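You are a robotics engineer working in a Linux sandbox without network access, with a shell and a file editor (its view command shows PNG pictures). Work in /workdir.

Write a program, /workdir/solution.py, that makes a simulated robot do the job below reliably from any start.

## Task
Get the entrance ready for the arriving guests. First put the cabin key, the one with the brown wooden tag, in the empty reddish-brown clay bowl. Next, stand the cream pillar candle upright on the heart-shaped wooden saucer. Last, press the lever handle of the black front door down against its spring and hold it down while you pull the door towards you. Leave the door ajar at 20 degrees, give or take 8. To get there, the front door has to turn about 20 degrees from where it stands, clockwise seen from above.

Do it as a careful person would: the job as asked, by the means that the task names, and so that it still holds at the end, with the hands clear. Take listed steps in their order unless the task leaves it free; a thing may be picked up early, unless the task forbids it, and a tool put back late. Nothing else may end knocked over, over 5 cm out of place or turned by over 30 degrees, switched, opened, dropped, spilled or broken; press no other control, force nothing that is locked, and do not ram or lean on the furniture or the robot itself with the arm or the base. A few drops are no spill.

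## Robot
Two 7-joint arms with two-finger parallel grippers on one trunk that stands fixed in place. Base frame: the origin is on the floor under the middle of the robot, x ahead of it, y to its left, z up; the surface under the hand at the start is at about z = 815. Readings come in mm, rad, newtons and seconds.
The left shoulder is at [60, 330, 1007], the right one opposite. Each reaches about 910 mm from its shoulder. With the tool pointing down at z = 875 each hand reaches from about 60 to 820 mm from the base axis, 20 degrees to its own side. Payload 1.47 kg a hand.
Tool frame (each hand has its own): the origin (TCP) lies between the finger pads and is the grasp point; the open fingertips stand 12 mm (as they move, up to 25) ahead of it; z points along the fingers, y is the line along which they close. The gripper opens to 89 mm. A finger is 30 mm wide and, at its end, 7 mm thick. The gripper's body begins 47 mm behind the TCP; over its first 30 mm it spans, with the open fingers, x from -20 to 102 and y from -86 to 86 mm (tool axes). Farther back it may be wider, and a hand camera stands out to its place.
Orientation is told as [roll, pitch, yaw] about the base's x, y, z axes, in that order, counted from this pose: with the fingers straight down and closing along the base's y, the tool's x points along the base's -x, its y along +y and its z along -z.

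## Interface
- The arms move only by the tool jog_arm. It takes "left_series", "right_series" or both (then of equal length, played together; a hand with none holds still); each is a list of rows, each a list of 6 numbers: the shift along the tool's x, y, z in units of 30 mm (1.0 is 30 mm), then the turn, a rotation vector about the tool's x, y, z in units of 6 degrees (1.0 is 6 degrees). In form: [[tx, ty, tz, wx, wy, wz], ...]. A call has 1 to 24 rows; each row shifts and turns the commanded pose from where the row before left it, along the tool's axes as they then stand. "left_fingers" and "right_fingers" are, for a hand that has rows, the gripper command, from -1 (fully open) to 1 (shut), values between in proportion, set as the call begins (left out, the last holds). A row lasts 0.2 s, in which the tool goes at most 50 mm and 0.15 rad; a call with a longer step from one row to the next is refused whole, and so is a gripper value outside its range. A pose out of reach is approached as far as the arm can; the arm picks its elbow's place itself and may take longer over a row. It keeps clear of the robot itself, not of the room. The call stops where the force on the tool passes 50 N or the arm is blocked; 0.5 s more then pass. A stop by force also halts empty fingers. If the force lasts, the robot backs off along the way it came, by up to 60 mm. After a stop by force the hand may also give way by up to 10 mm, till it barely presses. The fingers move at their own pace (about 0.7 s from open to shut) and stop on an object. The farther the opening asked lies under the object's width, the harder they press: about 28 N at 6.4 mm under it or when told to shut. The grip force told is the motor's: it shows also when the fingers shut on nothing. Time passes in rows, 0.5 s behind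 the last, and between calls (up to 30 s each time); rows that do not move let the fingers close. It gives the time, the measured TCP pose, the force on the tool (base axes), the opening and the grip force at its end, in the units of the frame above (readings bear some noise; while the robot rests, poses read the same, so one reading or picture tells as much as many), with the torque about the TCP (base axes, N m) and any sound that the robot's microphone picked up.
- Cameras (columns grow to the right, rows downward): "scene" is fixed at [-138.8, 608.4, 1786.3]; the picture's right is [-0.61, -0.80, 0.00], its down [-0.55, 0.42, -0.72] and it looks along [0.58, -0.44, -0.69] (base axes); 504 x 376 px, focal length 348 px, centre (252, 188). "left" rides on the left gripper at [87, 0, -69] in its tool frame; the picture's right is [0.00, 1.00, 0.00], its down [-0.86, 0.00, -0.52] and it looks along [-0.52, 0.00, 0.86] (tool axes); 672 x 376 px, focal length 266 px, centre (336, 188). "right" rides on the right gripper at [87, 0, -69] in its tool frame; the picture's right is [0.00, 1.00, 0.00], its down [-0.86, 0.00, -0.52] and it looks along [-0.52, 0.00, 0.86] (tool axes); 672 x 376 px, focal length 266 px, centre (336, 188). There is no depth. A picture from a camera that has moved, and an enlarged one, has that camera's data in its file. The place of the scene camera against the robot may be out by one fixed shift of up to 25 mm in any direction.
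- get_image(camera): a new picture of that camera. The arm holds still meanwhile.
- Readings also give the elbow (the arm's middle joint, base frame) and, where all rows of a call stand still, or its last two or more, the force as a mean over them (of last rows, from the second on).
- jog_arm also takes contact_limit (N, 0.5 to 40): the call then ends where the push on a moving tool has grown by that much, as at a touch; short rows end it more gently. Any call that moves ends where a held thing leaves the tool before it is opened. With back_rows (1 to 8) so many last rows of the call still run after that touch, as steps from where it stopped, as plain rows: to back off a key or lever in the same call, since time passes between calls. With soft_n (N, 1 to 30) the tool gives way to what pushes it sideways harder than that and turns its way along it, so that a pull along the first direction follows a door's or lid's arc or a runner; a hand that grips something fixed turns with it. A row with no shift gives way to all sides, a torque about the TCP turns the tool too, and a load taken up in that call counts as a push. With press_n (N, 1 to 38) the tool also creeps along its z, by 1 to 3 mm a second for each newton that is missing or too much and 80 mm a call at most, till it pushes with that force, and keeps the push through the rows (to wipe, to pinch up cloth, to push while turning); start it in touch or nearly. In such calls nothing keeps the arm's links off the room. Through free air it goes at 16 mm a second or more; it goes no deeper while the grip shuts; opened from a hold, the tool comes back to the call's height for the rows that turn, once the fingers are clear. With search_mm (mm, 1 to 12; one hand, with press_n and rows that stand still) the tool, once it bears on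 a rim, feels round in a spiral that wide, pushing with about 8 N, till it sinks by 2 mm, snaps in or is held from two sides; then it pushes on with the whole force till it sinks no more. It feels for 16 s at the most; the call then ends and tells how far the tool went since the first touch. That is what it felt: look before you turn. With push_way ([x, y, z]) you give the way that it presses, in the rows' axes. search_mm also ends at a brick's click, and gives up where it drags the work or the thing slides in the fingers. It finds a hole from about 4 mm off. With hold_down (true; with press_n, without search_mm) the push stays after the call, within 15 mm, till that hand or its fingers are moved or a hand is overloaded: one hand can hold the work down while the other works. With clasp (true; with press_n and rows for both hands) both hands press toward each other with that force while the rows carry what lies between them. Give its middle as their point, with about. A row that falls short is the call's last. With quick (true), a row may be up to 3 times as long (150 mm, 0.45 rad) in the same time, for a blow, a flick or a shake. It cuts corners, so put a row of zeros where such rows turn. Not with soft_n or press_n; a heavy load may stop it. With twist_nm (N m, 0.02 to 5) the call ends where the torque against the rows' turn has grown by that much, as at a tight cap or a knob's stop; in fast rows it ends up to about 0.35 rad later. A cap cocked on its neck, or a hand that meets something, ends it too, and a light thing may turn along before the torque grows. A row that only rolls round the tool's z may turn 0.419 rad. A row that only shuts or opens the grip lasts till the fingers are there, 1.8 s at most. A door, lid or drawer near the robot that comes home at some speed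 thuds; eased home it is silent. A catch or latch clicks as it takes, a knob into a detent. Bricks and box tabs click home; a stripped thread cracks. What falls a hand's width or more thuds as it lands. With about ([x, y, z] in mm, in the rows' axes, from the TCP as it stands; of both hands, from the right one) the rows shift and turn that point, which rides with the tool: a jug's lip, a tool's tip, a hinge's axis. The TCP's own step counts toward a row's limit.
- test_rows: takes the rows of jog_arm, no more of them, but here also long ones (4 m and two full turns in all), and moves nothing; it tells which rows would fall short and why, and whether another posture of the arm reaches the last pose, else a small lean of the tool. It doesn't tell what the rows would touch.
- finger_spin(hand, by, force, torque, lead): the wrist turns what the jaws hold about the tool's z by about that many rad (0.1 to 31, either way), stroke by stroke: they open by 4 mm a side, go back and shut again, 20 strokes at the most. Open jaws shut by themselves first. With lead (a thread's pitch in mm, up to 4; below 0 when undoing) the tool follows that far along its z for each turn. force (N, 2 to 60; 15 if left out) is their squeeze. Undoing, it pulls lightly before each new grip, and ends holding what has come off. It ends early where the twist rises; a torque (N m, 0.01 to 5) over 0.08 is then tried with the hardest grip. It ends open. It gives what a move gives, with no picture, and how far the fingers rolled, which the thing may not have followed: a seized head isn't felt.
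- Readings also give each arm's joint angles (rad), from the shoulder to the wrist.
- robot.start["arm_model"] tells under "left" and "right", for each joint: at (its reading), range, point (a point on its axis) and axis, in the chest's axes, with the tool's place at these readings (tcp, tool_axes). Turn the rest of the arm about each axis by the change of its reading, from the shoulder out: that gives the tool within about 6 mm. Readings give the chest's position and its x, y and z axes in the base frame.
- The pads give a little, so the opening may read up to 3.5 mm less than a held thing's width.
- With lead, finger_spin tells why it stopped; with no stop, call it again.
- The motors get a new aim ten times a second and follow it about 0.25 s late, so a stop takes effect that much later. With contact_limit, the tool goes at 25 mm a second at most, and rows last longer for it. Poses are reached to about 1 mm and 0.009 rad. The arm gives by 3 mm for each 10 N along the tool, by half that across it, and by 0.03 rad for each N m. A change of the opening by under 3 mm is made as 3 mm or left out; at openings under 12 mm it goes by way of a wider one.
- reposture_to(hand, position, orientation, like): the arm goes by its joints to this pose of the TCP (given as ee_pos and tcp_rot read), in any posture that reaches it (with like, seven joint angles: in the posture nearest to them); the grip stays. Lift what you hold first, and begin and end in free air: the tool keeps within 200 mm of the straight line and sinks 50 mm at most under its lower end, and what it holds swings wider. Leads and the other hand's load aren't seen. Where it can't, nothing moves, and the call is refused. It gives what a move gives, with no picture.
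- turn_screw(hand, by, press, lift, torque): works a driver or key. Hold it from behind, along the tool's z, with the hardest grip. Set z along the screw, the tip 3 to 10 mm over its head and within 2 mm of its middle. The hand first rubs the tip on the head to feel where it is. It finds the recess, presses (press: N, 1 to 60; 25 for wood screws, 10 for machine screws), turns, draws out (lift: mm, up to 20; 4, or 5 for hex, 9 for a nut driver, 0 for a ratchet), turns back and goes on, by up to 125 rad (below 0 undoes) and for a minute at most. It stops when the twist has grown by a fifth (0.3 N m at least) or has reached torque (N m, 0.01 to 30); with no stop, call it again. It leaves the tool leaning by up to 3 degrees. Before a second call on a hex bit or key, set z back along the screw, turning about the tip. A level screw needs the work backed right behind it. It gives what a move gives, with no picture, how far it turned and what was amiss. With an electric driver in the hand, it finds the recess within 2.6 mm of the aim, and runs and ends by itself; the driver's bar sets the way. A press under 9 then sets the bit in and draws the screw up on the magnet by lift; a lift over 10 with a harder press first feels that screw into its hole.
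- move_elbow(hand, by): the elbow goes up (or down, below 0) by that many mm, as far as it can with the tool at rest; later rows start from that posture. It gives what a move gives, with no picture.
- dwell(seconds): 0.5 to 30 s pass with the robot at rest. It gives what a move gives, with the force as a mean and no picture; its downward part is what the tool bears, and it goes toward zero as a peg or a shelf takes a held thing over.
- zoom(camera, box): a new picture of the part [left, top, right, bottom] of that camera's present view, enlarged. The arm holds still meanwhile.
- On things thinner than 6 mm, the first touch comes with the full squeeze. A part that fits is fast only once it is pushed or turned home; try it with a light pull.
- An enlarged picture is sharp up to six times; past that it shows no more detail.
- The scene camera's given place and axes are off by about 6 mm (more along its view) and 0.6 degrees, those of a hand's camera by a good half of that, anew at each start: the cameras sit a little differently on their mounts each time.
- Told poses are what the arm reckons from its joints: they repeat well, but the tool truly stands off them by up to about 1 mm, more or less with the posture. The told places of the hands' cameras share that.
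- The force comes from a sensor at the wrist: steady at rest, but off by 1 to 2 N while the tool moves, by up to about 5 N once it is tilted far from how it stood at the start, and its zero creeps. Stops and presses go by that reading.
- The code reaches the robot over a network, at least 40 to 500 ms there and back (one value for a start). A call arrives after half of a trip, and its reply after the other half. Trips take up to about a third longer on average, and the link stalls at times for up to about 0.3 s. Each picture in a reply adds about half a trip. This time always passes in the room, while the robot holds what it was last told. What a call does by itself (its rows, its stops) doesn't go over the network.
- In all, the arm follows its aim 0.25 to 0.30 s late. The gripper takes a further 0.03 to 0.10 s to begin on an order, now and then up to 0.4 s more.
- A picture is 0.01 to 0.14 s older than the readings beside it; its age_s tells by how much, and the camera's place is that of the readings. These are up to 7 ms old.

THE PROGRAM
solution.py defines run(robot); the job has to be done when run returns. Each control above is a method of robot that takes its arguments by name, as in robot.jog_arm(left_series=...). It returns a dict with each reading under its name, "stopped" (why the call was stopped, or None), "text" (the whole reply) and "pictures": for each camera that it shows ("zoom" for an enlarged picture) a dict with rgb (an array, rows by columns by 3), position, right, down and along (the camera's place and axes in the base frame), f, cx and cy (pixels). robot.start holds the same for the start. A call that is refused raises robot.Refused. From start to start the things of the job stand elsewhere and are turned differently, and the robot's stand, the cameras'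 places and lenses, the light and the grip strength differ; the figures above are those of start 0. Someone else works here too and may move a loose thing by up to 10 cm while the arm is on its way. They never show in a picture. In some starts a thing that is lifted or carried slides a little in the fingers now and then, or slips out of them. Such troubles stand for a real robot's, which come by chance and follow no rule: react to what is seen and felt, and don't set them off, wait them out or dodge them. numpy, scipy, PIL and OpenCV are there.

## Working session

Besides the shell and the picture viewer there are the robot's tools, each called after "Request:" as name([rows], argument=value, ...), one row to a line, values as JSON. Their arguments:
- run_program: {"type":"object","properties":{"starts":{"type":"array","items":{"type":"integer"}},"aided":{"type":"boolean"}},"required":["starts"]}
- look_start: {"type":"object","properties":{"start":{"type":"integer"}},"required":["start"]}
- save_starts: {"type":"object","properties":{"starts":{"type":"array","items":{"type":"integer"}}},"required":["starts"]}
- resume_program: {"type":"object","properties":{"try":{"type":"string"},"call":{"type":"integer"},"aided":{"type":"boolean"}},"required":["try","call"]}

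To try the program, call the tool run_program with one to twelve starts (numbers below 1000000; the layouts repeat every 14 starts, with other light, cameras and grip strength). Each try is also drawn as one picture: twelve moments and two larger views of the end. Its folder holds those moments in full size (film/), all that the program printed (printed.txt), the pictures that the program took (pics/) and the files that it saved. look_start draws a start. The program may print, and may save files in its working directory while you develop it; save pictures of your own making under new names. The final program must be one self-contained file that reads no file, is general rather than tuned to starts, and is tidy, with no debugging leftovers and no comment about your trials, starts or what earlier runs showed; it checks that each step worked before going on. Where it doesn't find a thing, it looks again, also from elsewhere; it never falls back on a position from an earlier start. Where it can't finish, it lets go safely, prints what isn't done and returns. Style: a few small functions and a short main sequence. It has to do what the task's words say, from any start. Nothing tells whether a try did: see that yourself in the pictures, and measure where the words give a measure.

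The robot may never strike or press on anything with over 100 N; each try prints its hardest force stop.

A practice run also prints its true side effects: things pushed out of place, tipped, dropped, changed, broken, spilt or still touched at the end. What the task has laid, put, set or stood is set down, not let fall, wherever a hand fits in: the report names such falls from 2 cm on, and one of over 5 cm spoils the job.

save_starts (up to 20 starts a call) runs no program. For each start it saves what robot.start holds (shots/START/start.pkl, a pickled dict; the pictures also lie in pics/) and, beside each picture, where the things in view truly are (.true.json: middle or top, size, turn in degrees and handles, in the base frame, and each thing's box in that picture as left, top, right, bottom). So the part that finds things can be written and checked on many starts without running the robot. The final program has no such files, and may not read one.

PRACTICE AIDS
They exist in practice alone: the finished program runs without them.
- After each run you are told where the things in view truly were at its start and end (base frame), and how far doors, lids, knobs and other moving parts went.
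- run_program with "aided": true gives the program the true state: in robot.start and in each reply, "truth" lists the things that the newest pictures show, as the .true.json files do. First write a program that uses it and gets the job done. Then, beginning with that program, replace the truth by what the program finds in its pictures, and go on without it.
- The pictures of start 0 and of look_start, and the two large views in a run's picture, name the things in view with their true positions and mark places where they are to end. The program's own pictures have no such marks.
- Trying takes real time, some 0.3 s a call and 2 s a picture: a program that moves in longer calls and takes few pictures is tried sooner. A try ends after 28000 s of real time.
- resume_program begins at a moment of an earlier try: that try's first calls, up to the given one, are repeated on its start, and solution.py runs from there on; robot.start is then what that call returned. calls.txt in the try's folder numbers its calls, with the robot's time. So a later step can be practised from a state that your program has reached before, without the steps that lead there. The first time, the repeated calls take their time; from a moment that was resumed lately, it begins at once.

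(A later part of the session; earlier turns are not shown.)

Request:
run_program(starts=[101,103,104,105,107,109])

```text
start 101: the program ran to its end; ended at 111 s after 55 calls; force stops 0; side effects: none; picture: runs/012_start101/film.png
truly, at the start (base frame, mm): cabin key middle [380.0, -156.0, 822.0], turned 90.0 degrees; clay bowl top [430.0, -306.0, 819.0], turned 90.0 degrees; pillar candle middle [497.0, -142.0, 865.0], turned 94.0 degrees; heart saucer middle [489.0, -23.0, 821.0], turned 64.0 degrees; front door middle [722.0, 700.0, 999.0], turned to 0.0 degrees (shut 0.0, open 100.0); red wine bottle middle [620.0, -119.0, 1450.0], turned -94.0 degrees; clay bowl middle [430.0, -306.0, 843.0], turned 90.0 degrees; red wine bottle middle [620.0, -30.0, 1450.0], turned -94.0 degrees; red wine bottle middle [621.0, -210.0, 1450.0], turned -102.0 degrees; wax firelighter middle [546.0, -251.0, 829.0], turned -89.0 degrees; wax firelighter middle [580.0, -251.0, 829.0], turned -91.0 degrees; wax firelighter middle [545.0, -295.0, 829.0], turned -91.0 degrees; wax firelighter middle [616.0, -250.0, 829.0], turned -92.0 degrees; wax firelighter middle [581.0, -294.0, 829.0], turned -89.0 degrees; firelighter tin middle [580.0, -296.0, 830.0], turned -90.0 degrees; wax firelighter middle [546.0, -340.0, 829.0], turned -89.0 degrees
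truly, at the end (base frame, mm): cabin key middle [428.0, -287.0, 854.0], turned 91.0 degrees; clay bowl top [430.0, -306.0, 819.0], turned 90.0 degrees; pillar candle middle [487.0, -23.0, 877.0], turned 94.0 degrees; heart saucer middle [489.0, -23.0, 821.0], turned 64.0 degrees; front door middle [586.0, 716.0, 999.0], turned to 20.1 degrees (shut 0.0, open 100.0); front door lever middle [487.0, 445.0, 1021.0], turned to -0.0 degrees (shut 0.0, open 40.0); clay bowl middle [430.0, -306.0, 843.0], turned 90.0 degrees; wax firelighter middle [546.0, -251.0, 829.0], turned -89.0 degrees; red wine bottle middle [620.0, -119.0, 1450.0], turned -94.0 degrees; wax firelighter middle [545.0, -295.0, 829.0], turned -91.0 degrees; wax firelighter middle [580.0, -251.0, 829.0], turned -91.0 degrees; wax firelighter middle [546.0, -340.0, 829.0], turned -89.0 degrees; wax firelighter middle [581.0, -294.0, 829.0], turned -89.0 degrees; red wine bottle middle [620.0, -30.0, 1450.0], turned -94.0 degrees; firelighter tin middle [580.0, -296.0, 830.0], turned -90.0 degrees; wax firelighter middle [616.0, -250.0, 829.0], turned -92.0 degrees
truly, parts that move: front door turns from 0 (shut) to 100 (open) degrees: 0 at the start, 0 to 20.1 on the way, 20.1 at the end; front door lever turns from 0 (shut) to 40 (open) degrees: -0 at the start, -0 to 40 on the way, -0 at the end
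The key is in the bowl, the candle on the saucer and the door ajar.

start 103: the program ran to its end; ended at 133 s after 64 calls; force stops 0; side effects: none; picture: runs/012_start103/film.png
truly, at the start (base frame, mm): cabin key middle [380.0, -239.0, 822.0], turned 90.0 degrees; clay bowl top [430.0, -389.0, 819.0], turned 90.0 degrees; pillar candle middle [454.0, -220.0, 865.0], turned 36.0 degrees; heart saucer middle [473.0, -35.0, 821.0], turned 25.0 degrees; front door middle [722.0, 700.0, 999.0], turned to 0.0 degrees (shut 0.0, open 100.0); red wine bottle middle [620.0, -30.0, 1450.0], turned -94.0 degrees; red wine bottle middle [620.0, -119.0, 1450.0], turned -94.0 degrees; red wine bottle middle [621.0, -210.0, 1450.0], turned -102.0 degrees; red wine bottle middle [620.0, -300.0, 1450.0], turned -96.0 degrees
truly, at the end (base frame, mm): cabin key middle [430.0, -370.0, 854.0], turned 90.0 degrees; clay bowl top [430.0, -389.0, 819.0], turned 90.0 degrees; pillar candle middle [475.0, -33.0, 877.0], turned 36.0 degrees; heart saucer middle [473.0, -35.0, 821.0], turned 25.0 degrees; front door middle [585.0, 716.0, 999.0], turned to 20.3 degrees (shut 0.0, open 100.0); front door lever middle [485.0, 445.0, 1021.0], turned to -0.0 degrees (shut 0.0, open 40.0); red wine bottle middle [621.0, -210.0, 1450.0], turned -102.0 degrees; clay bowl middle [430.0, -389.0, 843.0], turned 90.0 degrees; red wine bottle middle [620.0, -119.0, 1450.0], turned -94.0 degrees; red wine bottle middle [620.0, -300.0, 1450.0], turned -96.0 degrees; wax firelighter middle [546.0, -334.0, 829.0], turned -89.0 degrees; red wine bottle middle [620.0, -30.0, 1450.0], turned -94.0 degrees; wax firelighter middle [580.0, -334.0, 829.0], turned -91.0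 degrees; wax firelighter middle [545.0, -378.0, 829.0], turned -91.0 degrees; wax firelighter middle [581.0, -377.0, 829.0], turned -89.0 degrees; wax firelighter middle [616.0, -333.0, 829.0], turned -92.0 degrees
truly, parts that move: front door turns from 0 (shut) to 100 (open) degrees: 0 at the start, 0 to 20.3 on the way, 20.3 at the end; front door lever turns from 0 (shut) to 40 (open) degrees: -0 at the start, -0 to 38 on the way, -0 at the end
The key is in the bowl, the candle on the saucer and the door ajar.

start 104: the program ran to its end; ended at 485 s after 225 calls; force stops 0; side effects: none; picture: runs/012_start104/film.png
truly, at the start (base frame, mm): cabin key middle [394.0, -136.0, 822.0], turned 3.0 degrees; clay bowl top [430.0, -379.0, 819.0], turned 90.0 degrees; pillar candle middle [345.0, -239.0, 865.0], turned 174.0 degrees; heart saucer middle [448.0, -25.0, 821.0], turned -77.0 degrees; front door middle [722.0, 700.0, 999.0], turned to 0.0 degrees (shut 0.0, open 100.0); red wine bottle middle [620.0, -120.0, 1450.0], turned -94.0 degrees; red wine bottle middle [620.0, -30.0, 1450.0], turned -94.0 degrees; red wine bottle middle [620.0, -210.0, 1450.0], turned -102.0 degrees; red wine bottle middle [620.0, -300.0, 1450.0], turned -96.0 degrees; front door lever middle [722.0, 411.0, 1021.0], turned to -0.0 degrees (shut 0.0, open 40.0); white wine bottle middle [620.0, -410.0, 1450.0], turned -85.0 degrees
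truly, at the end (base frame, mm): cabin key middle [427.0, -362.0, 854.0], turned 89.0 degrees; clay bowl top [428.0, -382.0, 819.0], turned 91.0 degrees; pillar candle middle [454.0, -187.0, 865.0], turned 175.0 degrees; heart saucer middle [448.0, -25.0, 821.0], turned -77.0 degrees; front door middle [722.0, 700.0, 999.0], turned to 0.0 degrees (shut 0.0, open 100.0); wax firelighter middle [546.0, -324.0, 829.0], turned -89.0 degrees; wax firelighter middle [580.0, -324.0, 829.0], turned -91.0 degrees; clay bowl middle [428.0, -382.0, 843.0], turned 91.0 degrees; wax firelighter middle [545.0, -369.0, 829.0], turned -91.0 degrees; wax firelighter middle [616.0, -323.0, 829.0], turned -92.0 degrees; wax firelighter middle [581.0, -368.0, 829.0], turned -89.0 degrees; firelighter tin middle [580.0, -369.0, 830.0], turned -90.0 degrees; wax firelighter middle [616.0, -367.0, 829.0], turned -94.0 degrees; wax firelighter middle [546.0, -413.0, 829.0], turned -89.0 degrees; wax firelighter middle [581.0, -413.0, 829.0], turned -89.0 degrees; wax firelighter middle [616.0, -413.0, 829.0], turned -92.0 degrees
truly, parts that move: front door turns from 0 (shut) to 100 (open) degrees: 0 at the start, 0 to 0 on the way, 0 at the end; front door lever turns from 0 (shut) to 40 (open) degrees: -0 at the start, -0 to -0 on the way, -0 at the end
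Attempt given up: lost sight of the saucer
Attempt given up: lost sight of the saucer
Attempt given up: lost sight of the saucer
Attempt given up: lost sight of the saucer
Attempt given up: lost sight of the saucer
Attempt given up: lost sight of the saucer
Attempt given up: lost sight of the saucer
Attempt given up: lost sight of the saucer
Attempt given up: lost sight of the saucer
Attempt given up: lost sight of the saucer
Not done: candle on the saucer, door ajar

start 105: the program ran to its end; ended at 181 s after 88 calls; force stops 0; side effects: none; picture: runs/012_start105/film.png
truly, at the start (base frame, mm): cabin key middle [394.0, -245.0, 822.0], turned 63.0 degrees; clay bowl top [382.0, -438.0, 819.0], turned 161.0 degrees; pillar candle middle [494.0, -257.0, 865.0], turned 44.0 degrees; heart saucer middle [385.0, -27.0, 821.0], turned 50.0 degrees; front door middle [722.0, 700.0, 999.0], turned to 0.0 degrees (shut 0.0, open 100.0); red wine bottle middle [620.0, -120.0, 1450.0], turned -94.0 degrees; red wine bottle middle [620.0, -30.0, 1450.0], turned -94.0 degrees; red wine bottle middle [620.0, -210.0, 1450.0], turned -102.0 degrees; red wine bottle middle [620.0, -300.0, 1450.0], turned -96.0 degrees; wax firelighter middle [580.0, -295.0, 829.0], turned -89.0 degrees; wax firelighter middle [614.0, -295.0, 829.0], turned -91.0 degrees; wax firelighter middle [579.0, -340.0, 829.0], turned -91.0 degrees
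truly, at the end (base frame, mm): cabin key middle [383.0, -420.0, 853.0], turned 89.0 degrees; clay bowl top [382.0, -438.0, 819.0], turned 161.0 degrees; pillar candle middle [389.0, -21.0, 877.0], turned 24.0 degrees; heart saucer middle [389.0, -22.0, 821.0], turned 50.0 degrees; front door middle [585.0, 716.0, 999.0], turned to 20.2 degrees (shut 0.0, open 100.0); front door lever middle [486.0, 445.0, 1021.0], turned to -0.0 degrees (shut 0.0, open 40.0); red wine bottle middle [620.0, -210.0, 1450.0], turned -102.0 degrees; red wine bottle middle [620.0, -120.0, 1450.0], turned -94.0 degrees; red wine bottle middle [620.0, -300.0, 1450.0], turned -96.0 degrees; wax firelighter middle [580.0, -295.0, 829.0], turned -89.0 degrees; red wine bottle middle [620.0, -30.0, 1450.0], turned -94.0 degrees; clay bowl middle [382.0, -438.0, 843.0], turned 161.0 degrees; wax firelighter middle [579.0, -340.0, 829.0], turned -91.0 degrees; wax firelighter middle [614.0, -295.0, 829.0], turned -91.0 degrees; wax firelighter middle [615.0, -339.0, 829.0], turned -89.0 degrees; wax firelighter middle [580.0, -384.0, 829.0], turned -89.0 degrees
truly, parts that move: front door turns from 0 (shut) to 100 (open) degrees: 0 at the start, 0 to 20.2 on the way, 20.2 at the end; front door lever turns from 0 (shut) to 40 (open) degrees: -0 at the start, -0 to 40 on the way, -0 at the end
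Attempt given up: the key slipped out
Attempt given up: the candle slipped out
Attempt given up: the candle slipped out
The key is in the bowl, the candle on the saucer and the door ajar.

start 107: the program ran to its end; ended at 216 s after 106 calls; force stops 0; side effects: none; picture: runs/012_start107/film.png
truly, at the start (base frame, mm): cabin key middle [430.0, -318.0, 822.0], turned 90.0 degrees; clay bowl top [480.0, -468.0, 819.0], turned 90.0 degrees; pillar candle middle [528.0, -322.0, 865.0], turned -153.0 degrees; heart saucer middle [533.0, -139.0, 821.0], turned 14.0 degrees; front door middle [772.0, 650.0, 999.0], turned to 0.0 degrees (shut 0.0, open 100.0); red wine bottle middle [670.0, -169.0, 1450.0], turned -94.0 degrees; red wine bottle middle [670.0, -80.0, 1450.0], turned -94.0 degrees; red wine bottle middle [671.0, -259.0, 1450.0], turned -102.0 degrees; red wine bottle middle [670.0, -350.0, 1450.0], turned -96.0 degrees
truly, at the end (base frame, mm): cabin key middle [479.0, -448.0, 854.0], turned 89.0 degrees; clay bowl top [480.0, -469.0, 819.0], turned 90.0 degrees; pillar candle middle [531.0, -141.0, 877.0], turned -157.0 degrees; heart saucer middle [534.0, -139.0, 821.0], turned 14.0 degrees; front door middle [634.0, 666.0, 999.0], turned to 20.3 degrees (shut 0.0, open 100.0); front door lever middle [535.0, 395.0, 1021.0], turned to -0.0 degrees (shut 0.0, open 40.0); red wine bottle middle [670.0, -169.0, 1450.0], turned -94.0 degrees; red wine bottle middle [671.0, -259.0, 1450.0], turned -102.0 degrees; red wine bottle middle [670.0, -80.0, 1450.0], turned -94.0 degrees; clay bowl middle [480.0, -469.0, 843.0], turned 90.0 degrees; red wine bottle middle [670.0, -350.0, 1450.0], turned -96.0 degrees
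truly, parts that move: front door turns from 0 (shut) to 100 (open) degrees: 0 at the start, 0 to 20.3 on the way, 20.3 at the end; front door lever turns from 0 (shut) to 40 (open) degrees: -0 at the start, -0 to 39.7 on the way, -0 at the end
Attempt given up: lost sight of the saucer
Attempt given up: lost sight of the saucer
The key is in the bowl, the candle on the saucer and the door ajar.

start 109: the program ran to its end; ended at 116 s after 53 calls; force stops 0; side effects: none; picture: runs/012_start109/film.png
truly, at the start (base frame, mm): cabin key middle [444.0, -126.0, 822.0], turned 166.0 degrees; clay bowl top [452.0, -381.0, 819.0], turned -88.0 degrees; pillar candle middle [495.0, -239.0, 865.0], turned 111.0 degrees; heart saucer middle [500.0, -3.0, 821.0], turned 11.0 degrees; front door middle [772.0, 750.0, 999.0], turned to 0.0 degrees (shut 0.0, open 100.0); red wine bottle middle [670.0, -70.0, 1450.0], turned -94.0 degrees; red wine bottle middle [670.0, 20.0, 1450.0], turned -94.0 degrees; red wine bottle middle [670.0, -160.0, 1450.0], turned -102.0 degrees
truly, at the end (base frame, mm): cabin key middle [453.0, -364.0, 854.0], turned 89.0 degrees; clay bowl top [452.0, -384.0, 819.0], turned -87.0 degrees; pillar candle middle [500.0, -5.0, 877.0], turned 105.0 degrees; heart saucer middle [500.0, -3.0, 821.0], turned 11.0 degrees; front door middle [637.0, 765.0, 999.0], turned to 19.9 degrees (shut 0.0, open 100.0); front door lever middle [539.0, 494.0, 1021.0], turned to -0.0 degrees (shut 0.0, open 40.0); clay bowl middle [452.0, -384.0, 843.0], turned -87.0 degrees; red wine bottle middle [670.0, -160.0, 1450.0], turned -102.0 degrees; wax firelighter middle [596.0, -316.0, 829.0], turned -89.0 degrees; red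 wine bottle middle [670.0, -250.0, 1450.0], turned -96.0 degrees; red wine bottle middle [670.0, -70.0, 1450.0], turned -94.0 degrees; wax firelighter middle [595.0, -361.0, 829.0], turned -91.0 degrees; wax firelighter middle [630.0, -316.0, 829.0], turned -91.0 degrees; white wine bottle middle [670.0, -360.0, 1450.0], turned -85.0 degrees; wax firelighter middle [631.0, -360.0, 829.0], turned -89.0 degrees; wax firelighter middle [596.0, -405.0, 829.0], turned -89.0 degrees
truly, parts that move: front door turns from 0 (shut) to 100 (open) degrees: 0 at the start, 0 to 20 on the way, 19.9 at the end; front door lever turns from 0 (shut) to 40 (open) degrees: -0 at the start, -0 to 39 on the way, -0 at the end
The key is in the bowl, the candle on the saucer and the door ajar.
```

```bash
cd /workdir; cat > dev/pv.py <<'E'
import sys,glob,cv2,numpy as np
# pv.py run:view ... -> /tmp/m.png (views numbered as in log.txt)
ims=[]
for a in sys.argv[1:]:
    r,vs=a.split(':'); f=[x for x in sorted(glob.glob(f'/workdir/runs/*_start{r}/pics/*.png')) if '/000_' not in x]
    last=max(x.split('/')[3] for x in f); f=[x for x in f if x.split('/')[3]==last]
    for v in vs.split(','):
        im=cv2.imread(f[int(v)-1]); cv2.putText(im,f'{r} v{v}',(5,20),0,.7,(0,255,0),2); ims.append(im)
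n=3 if len(ims)>4 else 2
ims+=[ims[0]*0]*(-len(ims)%n)
im=np.vstack([np.hstack(ims[i:i+n]) for i in range(0,len(ims),n)])
if n==3: im=cv2.resize(im,None,fx=.8,fy=.8,interpolation=cv2.INTER_AREA)
cv2.imwrite('/tmp/m.png',im)
E
grep -H "saucer r115\|saucer r7" runs/012*/log.txt | sed 's/runs.012_//;s/.log.txt//' | awk '{print $1,$2,$4,$NF}' | tr '\n' ';'; echo; grep -B12 -A8 -m1 "FAILED" runs/012_start105/log.txt | cut -c1-170; grep -h "turn_door\|grip_lever\|door r\|door angle" runs/012_start10[157]/log.txt | cut -c1-120
```

```text
start101: v12 r115 0.70;start101: v13 r7 0.55;start101: v14 r7 0.63;start103: v13 r115 0.67;start103: v14 r7 0.67;start103: v15 r7 0.67;start104: v16 r115 0.23;start104: v21 r115 0.27;start104: v26 r115 0.27;start104: v31 r115 0.26;start104: v36 r115 0.30;start104: v41 r115 0.26;start104: v46 r115 0.26;start104: v51 r115 0.24;start104: v56 r115 0.23;start104: v61 r115 0.31;start105: v20 r115 0.70;start105: v21 r7 0.67;start105: v22 r7 0.69;start107: v13 r115 0.45;start107: v14 r115 0.23;start107: v21 r115 0.44;start107: v22 r115 0.21;start107: v26 r115 0.76;start107: v27 r7 0.65;start107: v28 r7 0.64;start109: v11 r115 0.68;start109: v12 r7 0.62;start109: v13 r7 0.63;
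7.8 travel/survey [ 370. -180. 1145.] w88.7 g0 F[ 0. -0. -0.] 
   v1 candle r200 [ 499.  -258.7  815.     0. ] 0.95
   v1 bowl r200 [ 385.  -440.1  815.     0. ] 0.62
   v1 saucer r200 [389.  -25.7 815.  -40.7] 0.61
   v1 key r200 [ 384.4 -272.6  815.    64.4] 0.61
15.6 travel/above_key [ 387. -267.  965.] w88.7 g0 F[ 0. -0.  0.] 
   v2 key r115 [ 380.2 -273.8  815.    62.6] 0.79
17.2 travel/above_key [ 382. -268.  965.] w88.7 g0 F[0. 0. 0.] 
22.8 to_height/come_down_on [ 382. -268.  841.] w44.0 g0 F[ 0. -0. -0.] 
   v3 key r7 [ 380.9 -277.7  815.    64.6] 0.47
24.8 grip/pick_up [ 382. -268.  842.] w27.9 g28 F[ 0. -0.  0.] 
26.4 to_height/pick_up [ 383. -268.  888.] w27.3 g1 F[ 0. -0.  0.] 
FAILED the key slipped out
28.5 grip/let_go [ 383. -268.  888.] w39.7 g0 F[ 0. -1.  0.] 
30.3 draw_back/let_go [ 382. -268.  965.] w39.7 g0 F[ 0. -0. -0.] 
35.3 travel/survey [ 371. -180. 1145.] w88.7 g0 F[-0. -0. -0.] 
   v4 candle r200 [ 498.6 -258.9  815.     0. ] 0.95
   v4 bowl r200 [ 383.1 -439.7  815.     0. ] 0.63
   v4 saucer r200 [388.6 -25.9 815.  -40.9] 0.63
   v4 key r200 [ 386.7 -279.9  815.    64.9] 0.63
42.5 travel/above_key [ 388. -276.  965.] w88.7 g0 F[ 0. -0. -0.] 
   v16 door r100 [ 698.9  368.9 1023.     0. ] 0.87
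   v16 door r20 [ 698.6  368.9 1023.    -0.2] 0.87
83.3 grip_lever/turn_door [ 589.  451. 1098.] w54.8 g0 F[-0.  0. -0.] 
88.3 grip_lever/turn_door [ 642.  449. 1023.] w54.8 g0 F[0. 0. 0.] 
90.3 grip/grip_lever [ 642.  448. 1024.] w15.5 g28 F[0. 0. 3.] 
93.7 turn_door/set_door_ajar [642. 434. 975.] w15.5 g28 F[0. 6. 5.] 
94.9 turn_door/set_door_ajar [643. 433. 975.] w15.9 g28 F[ 2. 11. 10.] 
100.2 turn_door/set_door_ajar [422. 491. 975.] w15.9 g28 F[ 8. 16.  5.] 
103.7 turn_door/set_door_ajar [ 427.  504. 1018.] w15.5 g28 F[ 6. 14. -0.] 
105.3 turn_door/set_door_ajar [ 426.  505. 1023.] w15.5 g28 F[ 5. 11.  1.]  | heard: thud
   v17 door r15 [ 449.3  418.1 1028.3  -19.7] 0.70
door angle 20.5
   v24 door r100 [ 701.1  367.4 1018.2    0.1] 0.89
   v24 door r20 [ 700.8  367.4 1018.2   -0. ] 0.89
154.2 grip_lever/turn_door [ 591.  448. 1093.] w54.9 g0 F[-1.  0.  0.] 
158.5 grip_lever/turn_door [ 643.  447. 1019.] w54.9 g0 F[-0.  0.  0.] 
160.5 grip/grip_lever [ 644.  447. 1021.] w15.5 g28 F[2. 1. 2.] 
163.9 turn_door/set_door_ajar [645. 433. 976.] w16.4 g28 F[ 0.  4. 12.] 
165.4 turn_door/set_door_ajar [645. 430. 972.] w16.1 g28 F[ 1.  7. 17.] 
170.6 turn_door/set_door_ajar [423. 487. 972.] w16.1 g28 F[ 6. 11. 14.] 
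174.1 turn_door/set_door_ajar [ 429.  504. 1013.] w15.5 g28 F[ 5. 11.  3.] 
175.9 turn_door/set_door_ajar [ 428.  504. 1020.] w15.5 g28 F[ 6. 11.  0.]  | heard: thud
   v25 door r15 [ 447.1  418.4 1024.2  -20.4] 0.71
door angle 19.5
   v30 door r100 [ 752.5  321.7 1021.3   -0.3] 0.88
   v30 door r20 [ 752.2  322.1 1021.7    0. ] 0.88
189.7 grip_lever/turn_door [ 644.  401. 1098.] w54.8 g0 F[0. 0. 0.] 
193.9 grip_lever/turn_door [ 694.  402. 1023.] w54.8 g0 F[0. 0. 0.] 
195.9 grip/grip_lever [ 693.  402. 1023.] w15.7 g21 F[ 0. -0.  2.] 
199.3 turn_door/set_door_ajar [695. 391. 978.] w17.6 g21 F[ 2.  8. 12.] 
200.9 turn_door/set_door_ajar [693. 386. 971.] w16.7 g21 F[ 2. 11. 14.] 
206.2 turn_door/set_door_ajar [472. 443. 970.] w16.5 g21 F[ 8. 14.  7.] 
209.6 turn_door/set_door_ajar [ 478.  459. 1018.] w15.7 g21 F[ 8. 15.  2.] 
211.0 turn_door/set_door_ajar [ 478.  459. 1021.] w15.7 g21 F[ 9. 14.  0.] 
   v31 door r15 [ 498.4  374.4 1027.7  -19.9] 0.68
door angle 20.5
```

```bash
cd /workdir; python3 dev/pv.py 104:15,16,21 107:13,14,22; grep -A14 "v12 " runs/012_start107/log.txt | cut -c1-130; grep -B3 -A1 "v16 " runs/012_start104/log.txt | cut -c1-130
```

```text
   v12 candle r7 [ 526.7 -286.1  815.    -1.6] 0.66
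81.5 grip/pick_up [ 526. -288.  904.] w63.7 g21 F[-0.  0.  3.] 
83.1 to_height/pick_up [ 526. -287.  947.] w63.7 g21 F[ 0. -0. -3.] 
86.1 carry_candle/come_down_on [ 534. -143.  948.] w63.7 g20 F[-0. -0. -3.] 
   v13 saucer r115 [ 522.9 -107.5  815.  -255.1] 0.45
89.4 carry_candle/come_down_on [ 523. -108.  949.] w63.7 g21 F[ 0. -0. -3.] 
   v14 saucer r115 [ 531.6 -141.7  815.   -75.7] 0.23
FAILED lost sight of the saucer
95.5 travel/put_back [ 526. -289.  948.] w63.7 g21 F[ 0.  0. -3.] 
98.3 to_height/put_back [ 526. -289.  904.] w63.7 g21 F[ 0. -0. -2.] stopped in row 4 (right hand): the force on the tool changed 
100.3 grip/let_go [ 527. -289.  904.] w88.8 g0 F[ 0. -0.  0.] 
101.9 draw_back/let_go [ 527. -289.  966.] w88.8 g0 F[ 0. -0.  0.] 
105.9 travel/survey [ 371. -180. 1145.] w88.8 g0 F[0. 0. 0.] 
   v15 candle r200 [ 528.4 -291.7  815.     0. ] 0.88
   v15 bowl r200 [ 480.8 -473.1  815.     0. ] 0.55
94.0 grip/pick_up [ 460. -219.  903.] w64.0 g28 F[ 0. -0. -0.] 
95.6 to_height/pick_up [ 460. -218.  948.] w64.0 g28 F[ 0.  0. -3.] 
99.3 carry_candle/come_down_on [445. -31. 948.] w64.0 g28 F[-0.  0. -3.] 
   v16 saucer r115 [ 448.4  -21.9  815.  -166.1] 0.23
FAILED lost sight of the saucer
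```

View /tmp/m.png

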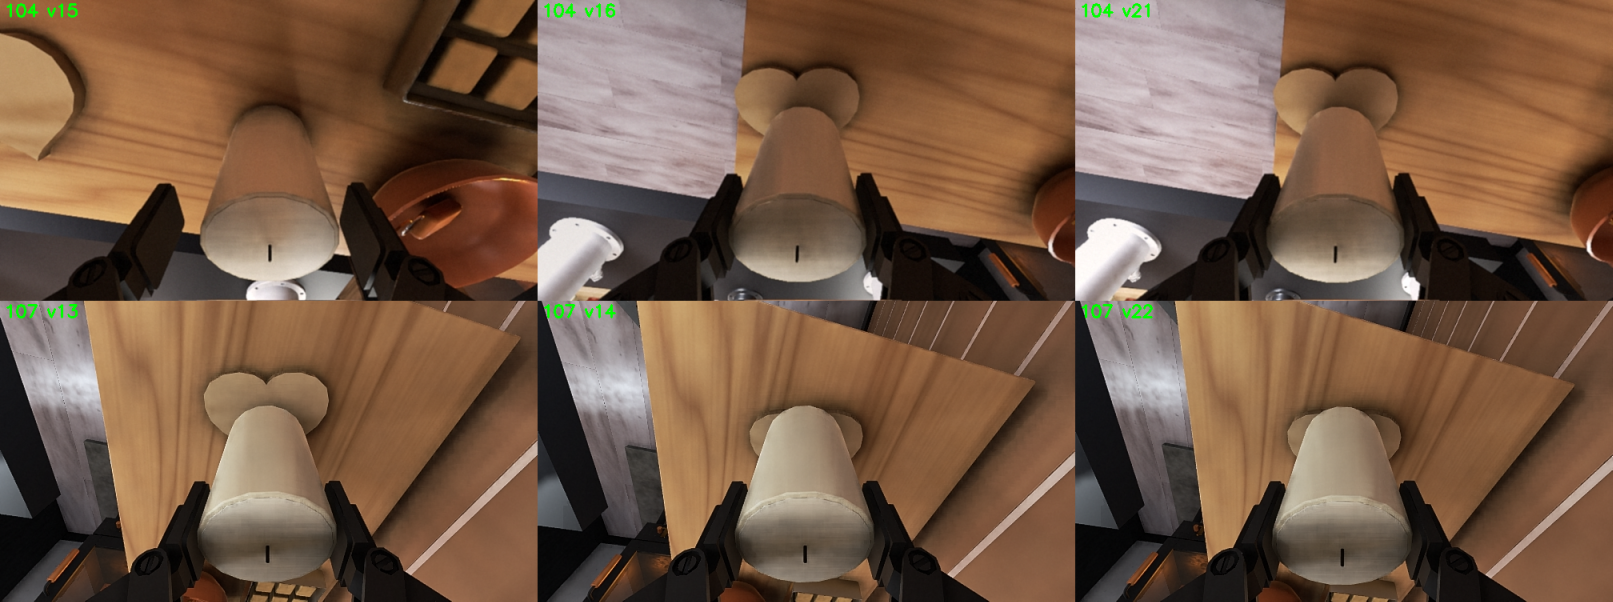

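```bash
cd /workdir; ls; ls dev; cat dev/build.sh; cat dev/p_head.py dev/p_hand.py dev/p_see.py
```

```text
dev
pics
runs
shots
solution.py
start0
tr.py
build.sh
data.py
ev.py
ex1.py
ex2.py
ex3.py
kin.py
lib.py
p_aided.py
p_hand.py
p_head.py
p_job.py
p_log.py
p_see.py
p_see_old.py
p_truth.py
pv.py
#!/bin/sh
cd /workdir; cat dev/p_head.py dev/p_hand.py dev/p_see.py dev/p_job.py > solution.py
[ "$1" = log ] && cat dev/p_log.py >> solution.py
python3 -c "import solution" && wc -l solution.py; rm -rf __pycache__
"""Key into the bowl, candle onto the saucer, front door ajar.

The right hand works at the table, the left hand at the door, each guided by its own camera.
Lengths are in mm, angles in degrees, places in the base frame.
"""
import contextlib
import itertools
from collections import namedtuple

import cv2
import numpy as np
from scipy.spatial.transform import Rotation

TABLE = 815.0
TAG_WIDTH, BOWL_RADIUS, BOWL_HEIGHT, SAUCER_HEIGHT = 28.0, 68.0, 56.0, 12.0
CANDLE_RADIUS, CANDLE_HEIGHT = 32.0, 100.0
OPEN = 89.0                      # widest opening of the fingers
HOVER = TABLE + 150              # open fingers pass over the wick, the wrist under the wine shelf
SHELF_X = 460.0                  # farther out than this the hand may not rise above HOVER
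LIFT = 45.0                      # clears the saucer even if the candle slides down in the fingers
CANDLE_GRIP = 88.0               # above its foot; any lower and the palm meets the wick
KEY_TILT = 20.0                  # the key is too long to lie flat in the bowl

# The door's frame has its origin at the lever's spindle, x into the leaf and y towards the hinge.
HINGE, PANE_CORNER, LEVER_GRIP = np.array([(-4.0, 720, 0), (15, 60, 14), (-58, 80, 1)])
LEVER_HEIGHT, LEVER_WIDTH, LEVER_TRAVEL = 1020.0, 17.0, 42.0
AJAR = 20.0

UP = np.array([0.0, 0.0, 1.0])
FINGERS_DOWN = np.diag([-1.0, 1.0, -1.0])
Place = namedtuple("Place", "xy z yaw")


class Failed(Exception):
    """An attempt at a step has not worked."""


def require(condition, complaint):
    if not condition:
        raise Failed(complaint)


def rot(axis, degrees):
    return Rotation.from_euler(axis, degrees, degrees=True).as_matrix()


def heading(degrees):
    return rot("z", degrees)[:2, 0]


def at(xy, z):
    return np.array([xy[0], xy[1], z], float)


def distance(a, b):
    return float(np.linalg.norm(np.subtract(a, b)))


def wrap(degrees):
    return (degrees + 180) % 360 - 180


def grid(*ranges):
    return np.stack(np.meshgrid(*ranges, indexing="ij"), axis=-1).reshape(-1, len(ranges))


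# ---------------------------------------------------------------- moving

class Hand:
    """One arm, moved by poses (position, tool axes) in the base frame."""

    def __init__(self, robot, side):
        self.robot, self.side, self.reply = robot, side, robot.start
        self.taken_at = None     # where the thing in the fingers was picked up

    def read(self, name):
        return np.array(self.reply[f"{self.side}_{name}"], float)

    def pose(self):
        turn = Rotation.from_euler("xyz", self.read("tcp_rot")).as_matrix()
        return self.read("ee_pos"), turn @ FINGERS_DOWN

    def holds(self, width, within=6):
        return abs(self.read("grip_width") - width) < within and self.read("gripper_force") > 5

    def jog(self, rows, opening=None, **options):
        """Play the rows; return why they were stopped, if they were."""
        if opening is not None:
            options[f"{self.side}_fingers"] = float(np.clip(1 - 2 * opening / OPEN, -1, 1))
        for first in range(0, len(rows), 24):
            options[f"{self.side}_series"] = np.array(rows[first:first + 24]).tolist()
            self.reply = self.robot.jog_arm(**options)
            if self.reply["stopped"]:
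                break
        return self.reply["stopped"]

    def follow(self, poses, step=35.0, **options):
        """Go from the first of the poses through the others, at most `step` a row."""
        rows = []
        for (here, axes), (there, new_axes) in zip(poses, poses[1:]):
            turn = Rotation.from_matrix(axes.T @ new_axes).as_rotvec(degrees=True)
            count = int(max(distance(here, there) / step, np.linalg.norm(turn) / 7)) + 1
            for _ in range(count):
                rows.append(np.r_[axes.T @ (there - here) / 30, turn / 6] / count)
                axes = axes @ Rotation.from_rotvec(turn / count, degrees=True).as_matrix()
        return self.jog(rows, **options)

    def move(self, position, axes=None, **options):
        here = self.pose()
        return self.follow([here, (np.array(position, float), here[1] if axes is None else axes)], **options)

    def to_height(self, z, step=15, **options):
        return self.move(at(self.pose()[0], z), step=step, **options)

    def draw_back(self, length):
        position, axes = self.pose()
        self.move(position - length * axes[:, 2], step=15)

    def grip(self, opening, **options):
        self.jog(np.zeros((5, 6)), opening=opening, **options)


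def upright(yaw, lean=0.0):
    """Tool axes with the fingers down, turned by yaw and leaning away from the camera's side."""
    return rot("z", yaw) @ FINGERS_DOWN @ rot("y", lean)


def wrist_yaw(hand):
    """The tool's yaw, unwrapped over the range of the last joint."""
    axes, joints = hand.pose()[1], np.degrees(hand.read("joint angles"))
    rough = joints[0] + joints[2] - joints[6] - 180
    return rough + wrap(np.degrees(np.arctan2(-axes[0, 1], axes[1, 1])) - rough)


def reachable_yaw(hand, xy, yaw):
    """The count of this yaw that the last joint reaches at xy, the nearer one if there are two."""
    out = np.subtract(xy, hand.robot.start["arm_model"][hand.side]["point"][0][:2])
    middle = np.degrees(np.arctan2(out[1], out[0])) - 180
    nearest = wrist_yaw(hand) + wrap(yaw - wrist_yaw(hand))
    return nearest if abs(nearest - middle) < 188 else middle + wrap(yaw - middle)


def travel(hand, goal, yaw, lean=0.0, height=HOVER, **options):
    """Cross the table upright, no lower than `height` and clear of the shelf; lean only at the goal."""
    here, axes = hand.pose()
    yaws = wrist_yaw(hand), reachable_yaw(hand, goal[:2], yaw)
    poses = [(here, axes)]
    if distance(here[:2], goal[:2]) > 15 or abs(yaws[1] - yaws[0]) > 15:
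        count = int(max(distance(here, goal) / 30, abs(yaws[1] - yaws[0]) / 6.5)) + 2
        for point, turn in zip(np.linspace(here, goal, count), np.linspace(*yaws, count)):
            ceiling = HOVER + 3 * max(0.0, SHELF_X - point[0]) + 0.5 * np.clip(SHELF_X + 30 - point[0], 0, 40)
            poses.append((at(point, min(max(point[2], height), ceiling)), upright(turn)))
    stopped = hand.follow(poses + [(goal, upright(yaw, lean))] * 2, **options)
    require(not stopped, f"the hand was stopped on its way ({stopped})")


# ---------------------------------------------------------------- what the things look like

def outline(corners, z=None, normal=UP):
    """Evenly spread points on a line that runs anticlockwise round the normal, each with its way outward."""
    corners = np.array(corners if z is None else [at(corner, z) for corner in corners], float)
    along = np.r_[0, np.cumsum(np.linalg.norm(np.diff(corners, axis=0), axis=1))]
    marks = np.linspace(0, along[-1], min(int(along[-1] / 4) + 2, 90))
    path = np.column_stack([np.interp(marks, along, c) for c in corners.T])
    outward = np.cross(np.diff(path, axis=0), normal)
    return np.hstack([(path[1:] + path[:-1]) / 2, outward / np.linalg.norm(outward, axis=1, keepdims=True)])


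def arc(radius, first=0, last=360, x=0.0):
    return [radius * heading(a) + (x, 0) for a in np.linspace(first, last, 25)]


def mirrored(half):
    return half + [(x, -y) for x, y in half[::-1]] + half[:1]


def candle_outline():
    """The silhouette from a camera up on the +x side: far top rim, near foot and both sides."""
    sides = [np.r_[CANDLE_RADIUS * heading(a), z, heading(a), 0] for a in (72, -72) for z in range(16, 96, 8)]
    return np.vstack([outline(arc(CANDLE_RADIUS, 72, 288), CANDLE_HEIGHT),
                      outline(arc(CANDLE_RADIUS, -72, 72), 0), sides])


# Colours are (log R/G, log G/B, log G). A look is a colour, how far it may be off, the way in which it
# differs from its surroundings, the depths behind an edge at which it is checked and how mottled it may be.
Look = namedtuple("Look", "colour spread step depths grain", defaults=[None, None, 1.0])
TAG_WOOD = Look((0.60, 0.62, 4.5), (0.17, 0.28, 0.9), (1, 0.4, 0.1), (2.2, 8))
BRASS = Look((0.50, 0.90, 3.9), (0.25, 0.36, 0.9), (0, 0.5, -0.25), (2.2, 3))
CLAY = Look((0.72, 0.53, 4.0), (0.32, 0.35, 1.5), (1, 0, 0), (3.5, 12, 30))
WAX = Look((0.11, 0.16, 5.2), (0.22, 0.26, 1.3), (-0.5, -0.5, 0.3), (4.5, 10, 18))
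PALE_WOOD = Look((0.21, 0.31, 4.95), (0.19, 0.21, 0.8), (-1, -0.5, 0.2), (2.5, 6, 10, 14, 19, 24), 0.15)
GLASS = Look((0.03, 0.06, 5.1), (0.2, 0.2, 0.7), (0, 0, 0.25), (4, 12, 30))
CHROME = Look((0.15, 0.12, 4.9), (0.5, 0.5, 1.1), (0, 0, 0.25), (4.5, 8))
TABLE_TOP = Look((0.37, 0.44, 4.7), (0.18, 0.2, 0.8))

HEART = [(47, 0.1), (37, 8), (24, 25), (11, 42), (-1, 53), (-15, 58), (-30, 56), (-41, 48), (-47, 36),
         (-48, 22), (-45, 9), (-39, 0.1)]
LEVER = [(-58, 20, 8), (-58, 120, 8), (-58, 120, -8), (-58, 20, -8)]
PARTS = {
    "key": [(outline(mirrored([(29, 13), (-29, 13)]), 12), TAG_WOOD),
            (outline([(91, 3.5)] + arc(10.5, 20, 340, x=56) + [(91, -3.5)], 2), BRASS)],
    "bowl": [(outline(arc(BOWL_RADIUS), BOWL_HEIGHT), CLAY)],
    "candle": [(candle_outline(), WAX)],
    "saucer": [(outline(mirrored(HEART), SAUCER_HEIGHT), PALE_WOOD)],
    "door": [(outline([PANE_CORNER + (0, 220, 0), PANE_CORNER], normal=(-1, 0, 0)), GLASS),
             (outline([PANE_CORNER, PANE_CORNER + (0, 0, 110)], normal=(-1, 0, 0)), GLASS),
             (outline(LEVER, normal=(-1, 0, 0)), CHROME)],
}
FOUND = {"candle": 0.42, "bowl": 0.25, "saucer": 0.36, "key": 0.33, "door": 0.6}     # least scores


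# ---------------------------------------------------------------- finding them

class View:
    """A new picture from a hand's camera, in which places of the base frame can be looked up."""

    def __init__(self, hand):
        picture = hand.robot.get_image(camera=hand.side)["pictures"][hand.side]
        self.eye, self.focal = np.array(picture["position"]), picture["f"]
        self.axes = np.column_stack([picture["right"], picture["down"], picture["along"]])
        self.centre = np.array([picture["cx"], picture["cy"]]) - 0.5
        red, green, blue = cv2.split(np.log(cv2.GaussianBlur(np.float32(picture["rgb"]), (0, 0), 0.7) + 6))
        self.colours = np.dstack([red - green, green - blue, green])
        position, axes = hand.pose()
        half = hand.read("grip_width") / 2
        finger = np.array([(x, half + y, z) for x in (-18, 18) for y, z in ((-3, 25), (10, 25), (-3, -47), (35, -47))])
        for side in (-1, 1):
            self.hide(position + finger * (1, side, 1) @ axes.T)
        if hand.holds(2 * CANDLE_RADIUS):
            self.hide_candle(position, position[2] - CANDLE_HEIGHT + 10)

    def pixels(self, points):
        seen = (points - self.eye) @ self.axes
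        return np.float32(self.centre + self.focal * seen[..., :2] / np.maximum(seen[..., 2:], 1))

    def colour(self, points):
        """The colours at rows and columns of places; NaN where they are out of sight."""
        return cv2.remap(self.colours, self.pixels(points), None, cv2.INTER_LINEAR, borderValue=(np.nan,) * 3)

    def hide(self, points):
        hull = cv2.convexHull(self.pixels(points).astype(np.int32))
        self.colours[cv2.fillConvexPoly(np.zeros(self.colours.shape[:2], np.uint8), hull, 1) > 0] = np.nan

    def hide_candle(self, xy, foot):
        self.hide(np.array([at(xy, foot) + at(rim, z) for rim in arc(CANDLE_RADIUS + 6) for z in (0, CANDLE_HEIGHT + 3)]))


def likeness(colour, look):
    return np.exp(-np.sum(((colour - look.colour) / look.spread) ** 2, axis=-1) ** 2)


def match(views, name, poses, slack=1.0, every=1):
    """For each pose (x, y, z, yaw), from 0 to 1, how well the thing's edges and colours show there."""
    scores = []
    for view, (edge, look) in itertools.product(views, PARTS[name]):
        yaws = np.radians(poses[:, 3])
        if name == "candle":
            yaws = np.arctan2(view.eye[1] - poses[:, 1], view.eye[0] - poses[:, 0])
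        turns = Rotation.from_rotvec(-yaws[:, None] * UP).as_matrix()
        points, outward = np.hsplit(edge[::every], 2)
        gap = slack * look.depths[0]
        outside, inside, *deeper = (view.colour(poses[:, None, :3] + (points - depth * outward) @ turns)
                                    for depth in (-gap, gap, *look.depths[1:]))
        step = np.maximum((inside - outside) @ look.step, 0) ** 2
        body = np.nan_to_num(likeness(np.array(deeper), look), nan=0.8).prod(axis=0) ** (1 / len(deeper))
        mottling = np.nan_to_num(np.var(deeper, axis=0)[..., 2]) / look.grain ** 2
        good = step / (step + 0.006) * likeness(inside, look) * body / (1 + mottling)
        scores.append(np.nansum(good, axis=1) / np.maximum(np.isfinite(good).sum(axis=1), 0.7 * len(points)))
    return np.prod(scores, axis=0) ** (1 / len(scores))


def search(views, name, near, reach):
    """The best place within reach (x, y, z, yaw) of `near`, and its score: first on a grid, then ever finer."""
    centre, steps = np.r_[near], np.array([5, 5, 6, 2 if name == "door" else 10])
    *ranges, yaws = (middle + np.arange(-(r // s), r // s + 1) * s for middle, r, s in zip(centre, reach, steps))
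    spots = grid(*ranges)
    if name in ("key", "saucer"):
        alike = likeness(views[0].colour(spots[None] + 12 * UP)[0], PARTS[name][0][1])
        spots = spots[np.argsort(-np.nan_to_num(alike, nan=0.5 * (len(spots) < 5000)))[:1500]]
    batches = [np.c_[spots, np.full(len(spots), yaw)] for yaw in yaws]
    scores = np.concatenate([match(views, name, batch, 1.5, every=4) for batch in batches])
    poses, random = np.vstack(batches)[np.argsort(-scores)[:60]], np.random.default_rng(0)
    for size in (0.5, 0.4, 0.25, 0.15, 0.1, 0.1):
        poses = random.choice(poses, 300) + size * steps * random.normal(size=(300, 4))
        poses = np.clip(poses, centre - reach, centre + reach)
        poses = poses[np.argsort(-match(views, name, poses) - match(views, name, poses, 0.5))[:15]]
    return Place(poses[0, :2], *poses[0, 2:]), match(views, name, poses[:1])[0]


def find(view, name, near, reach=(115, 115)):
    """The place of a loose thing, or None if it does not show."""
    place, score = search([view], name, near, (*reach, 0, 180 if name in ("key", "saucer") else 0))
    return place if score > FOUND[name] else None


def still_there(view, name, place):
    return search([view], name, place, (7, 7, 0, 5))[1] > 0.16


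def key_shows_in(view, bowl):
    inside = np.array([[at(bowl.xy + spot, TABLE + 40) for spot in arc(r, r * 7, r * 7 + 360)] for r in range(2, 52)])
    return np.mean(likeness(view.colour(inside), BRASS) > 0.5) > 0.015
```

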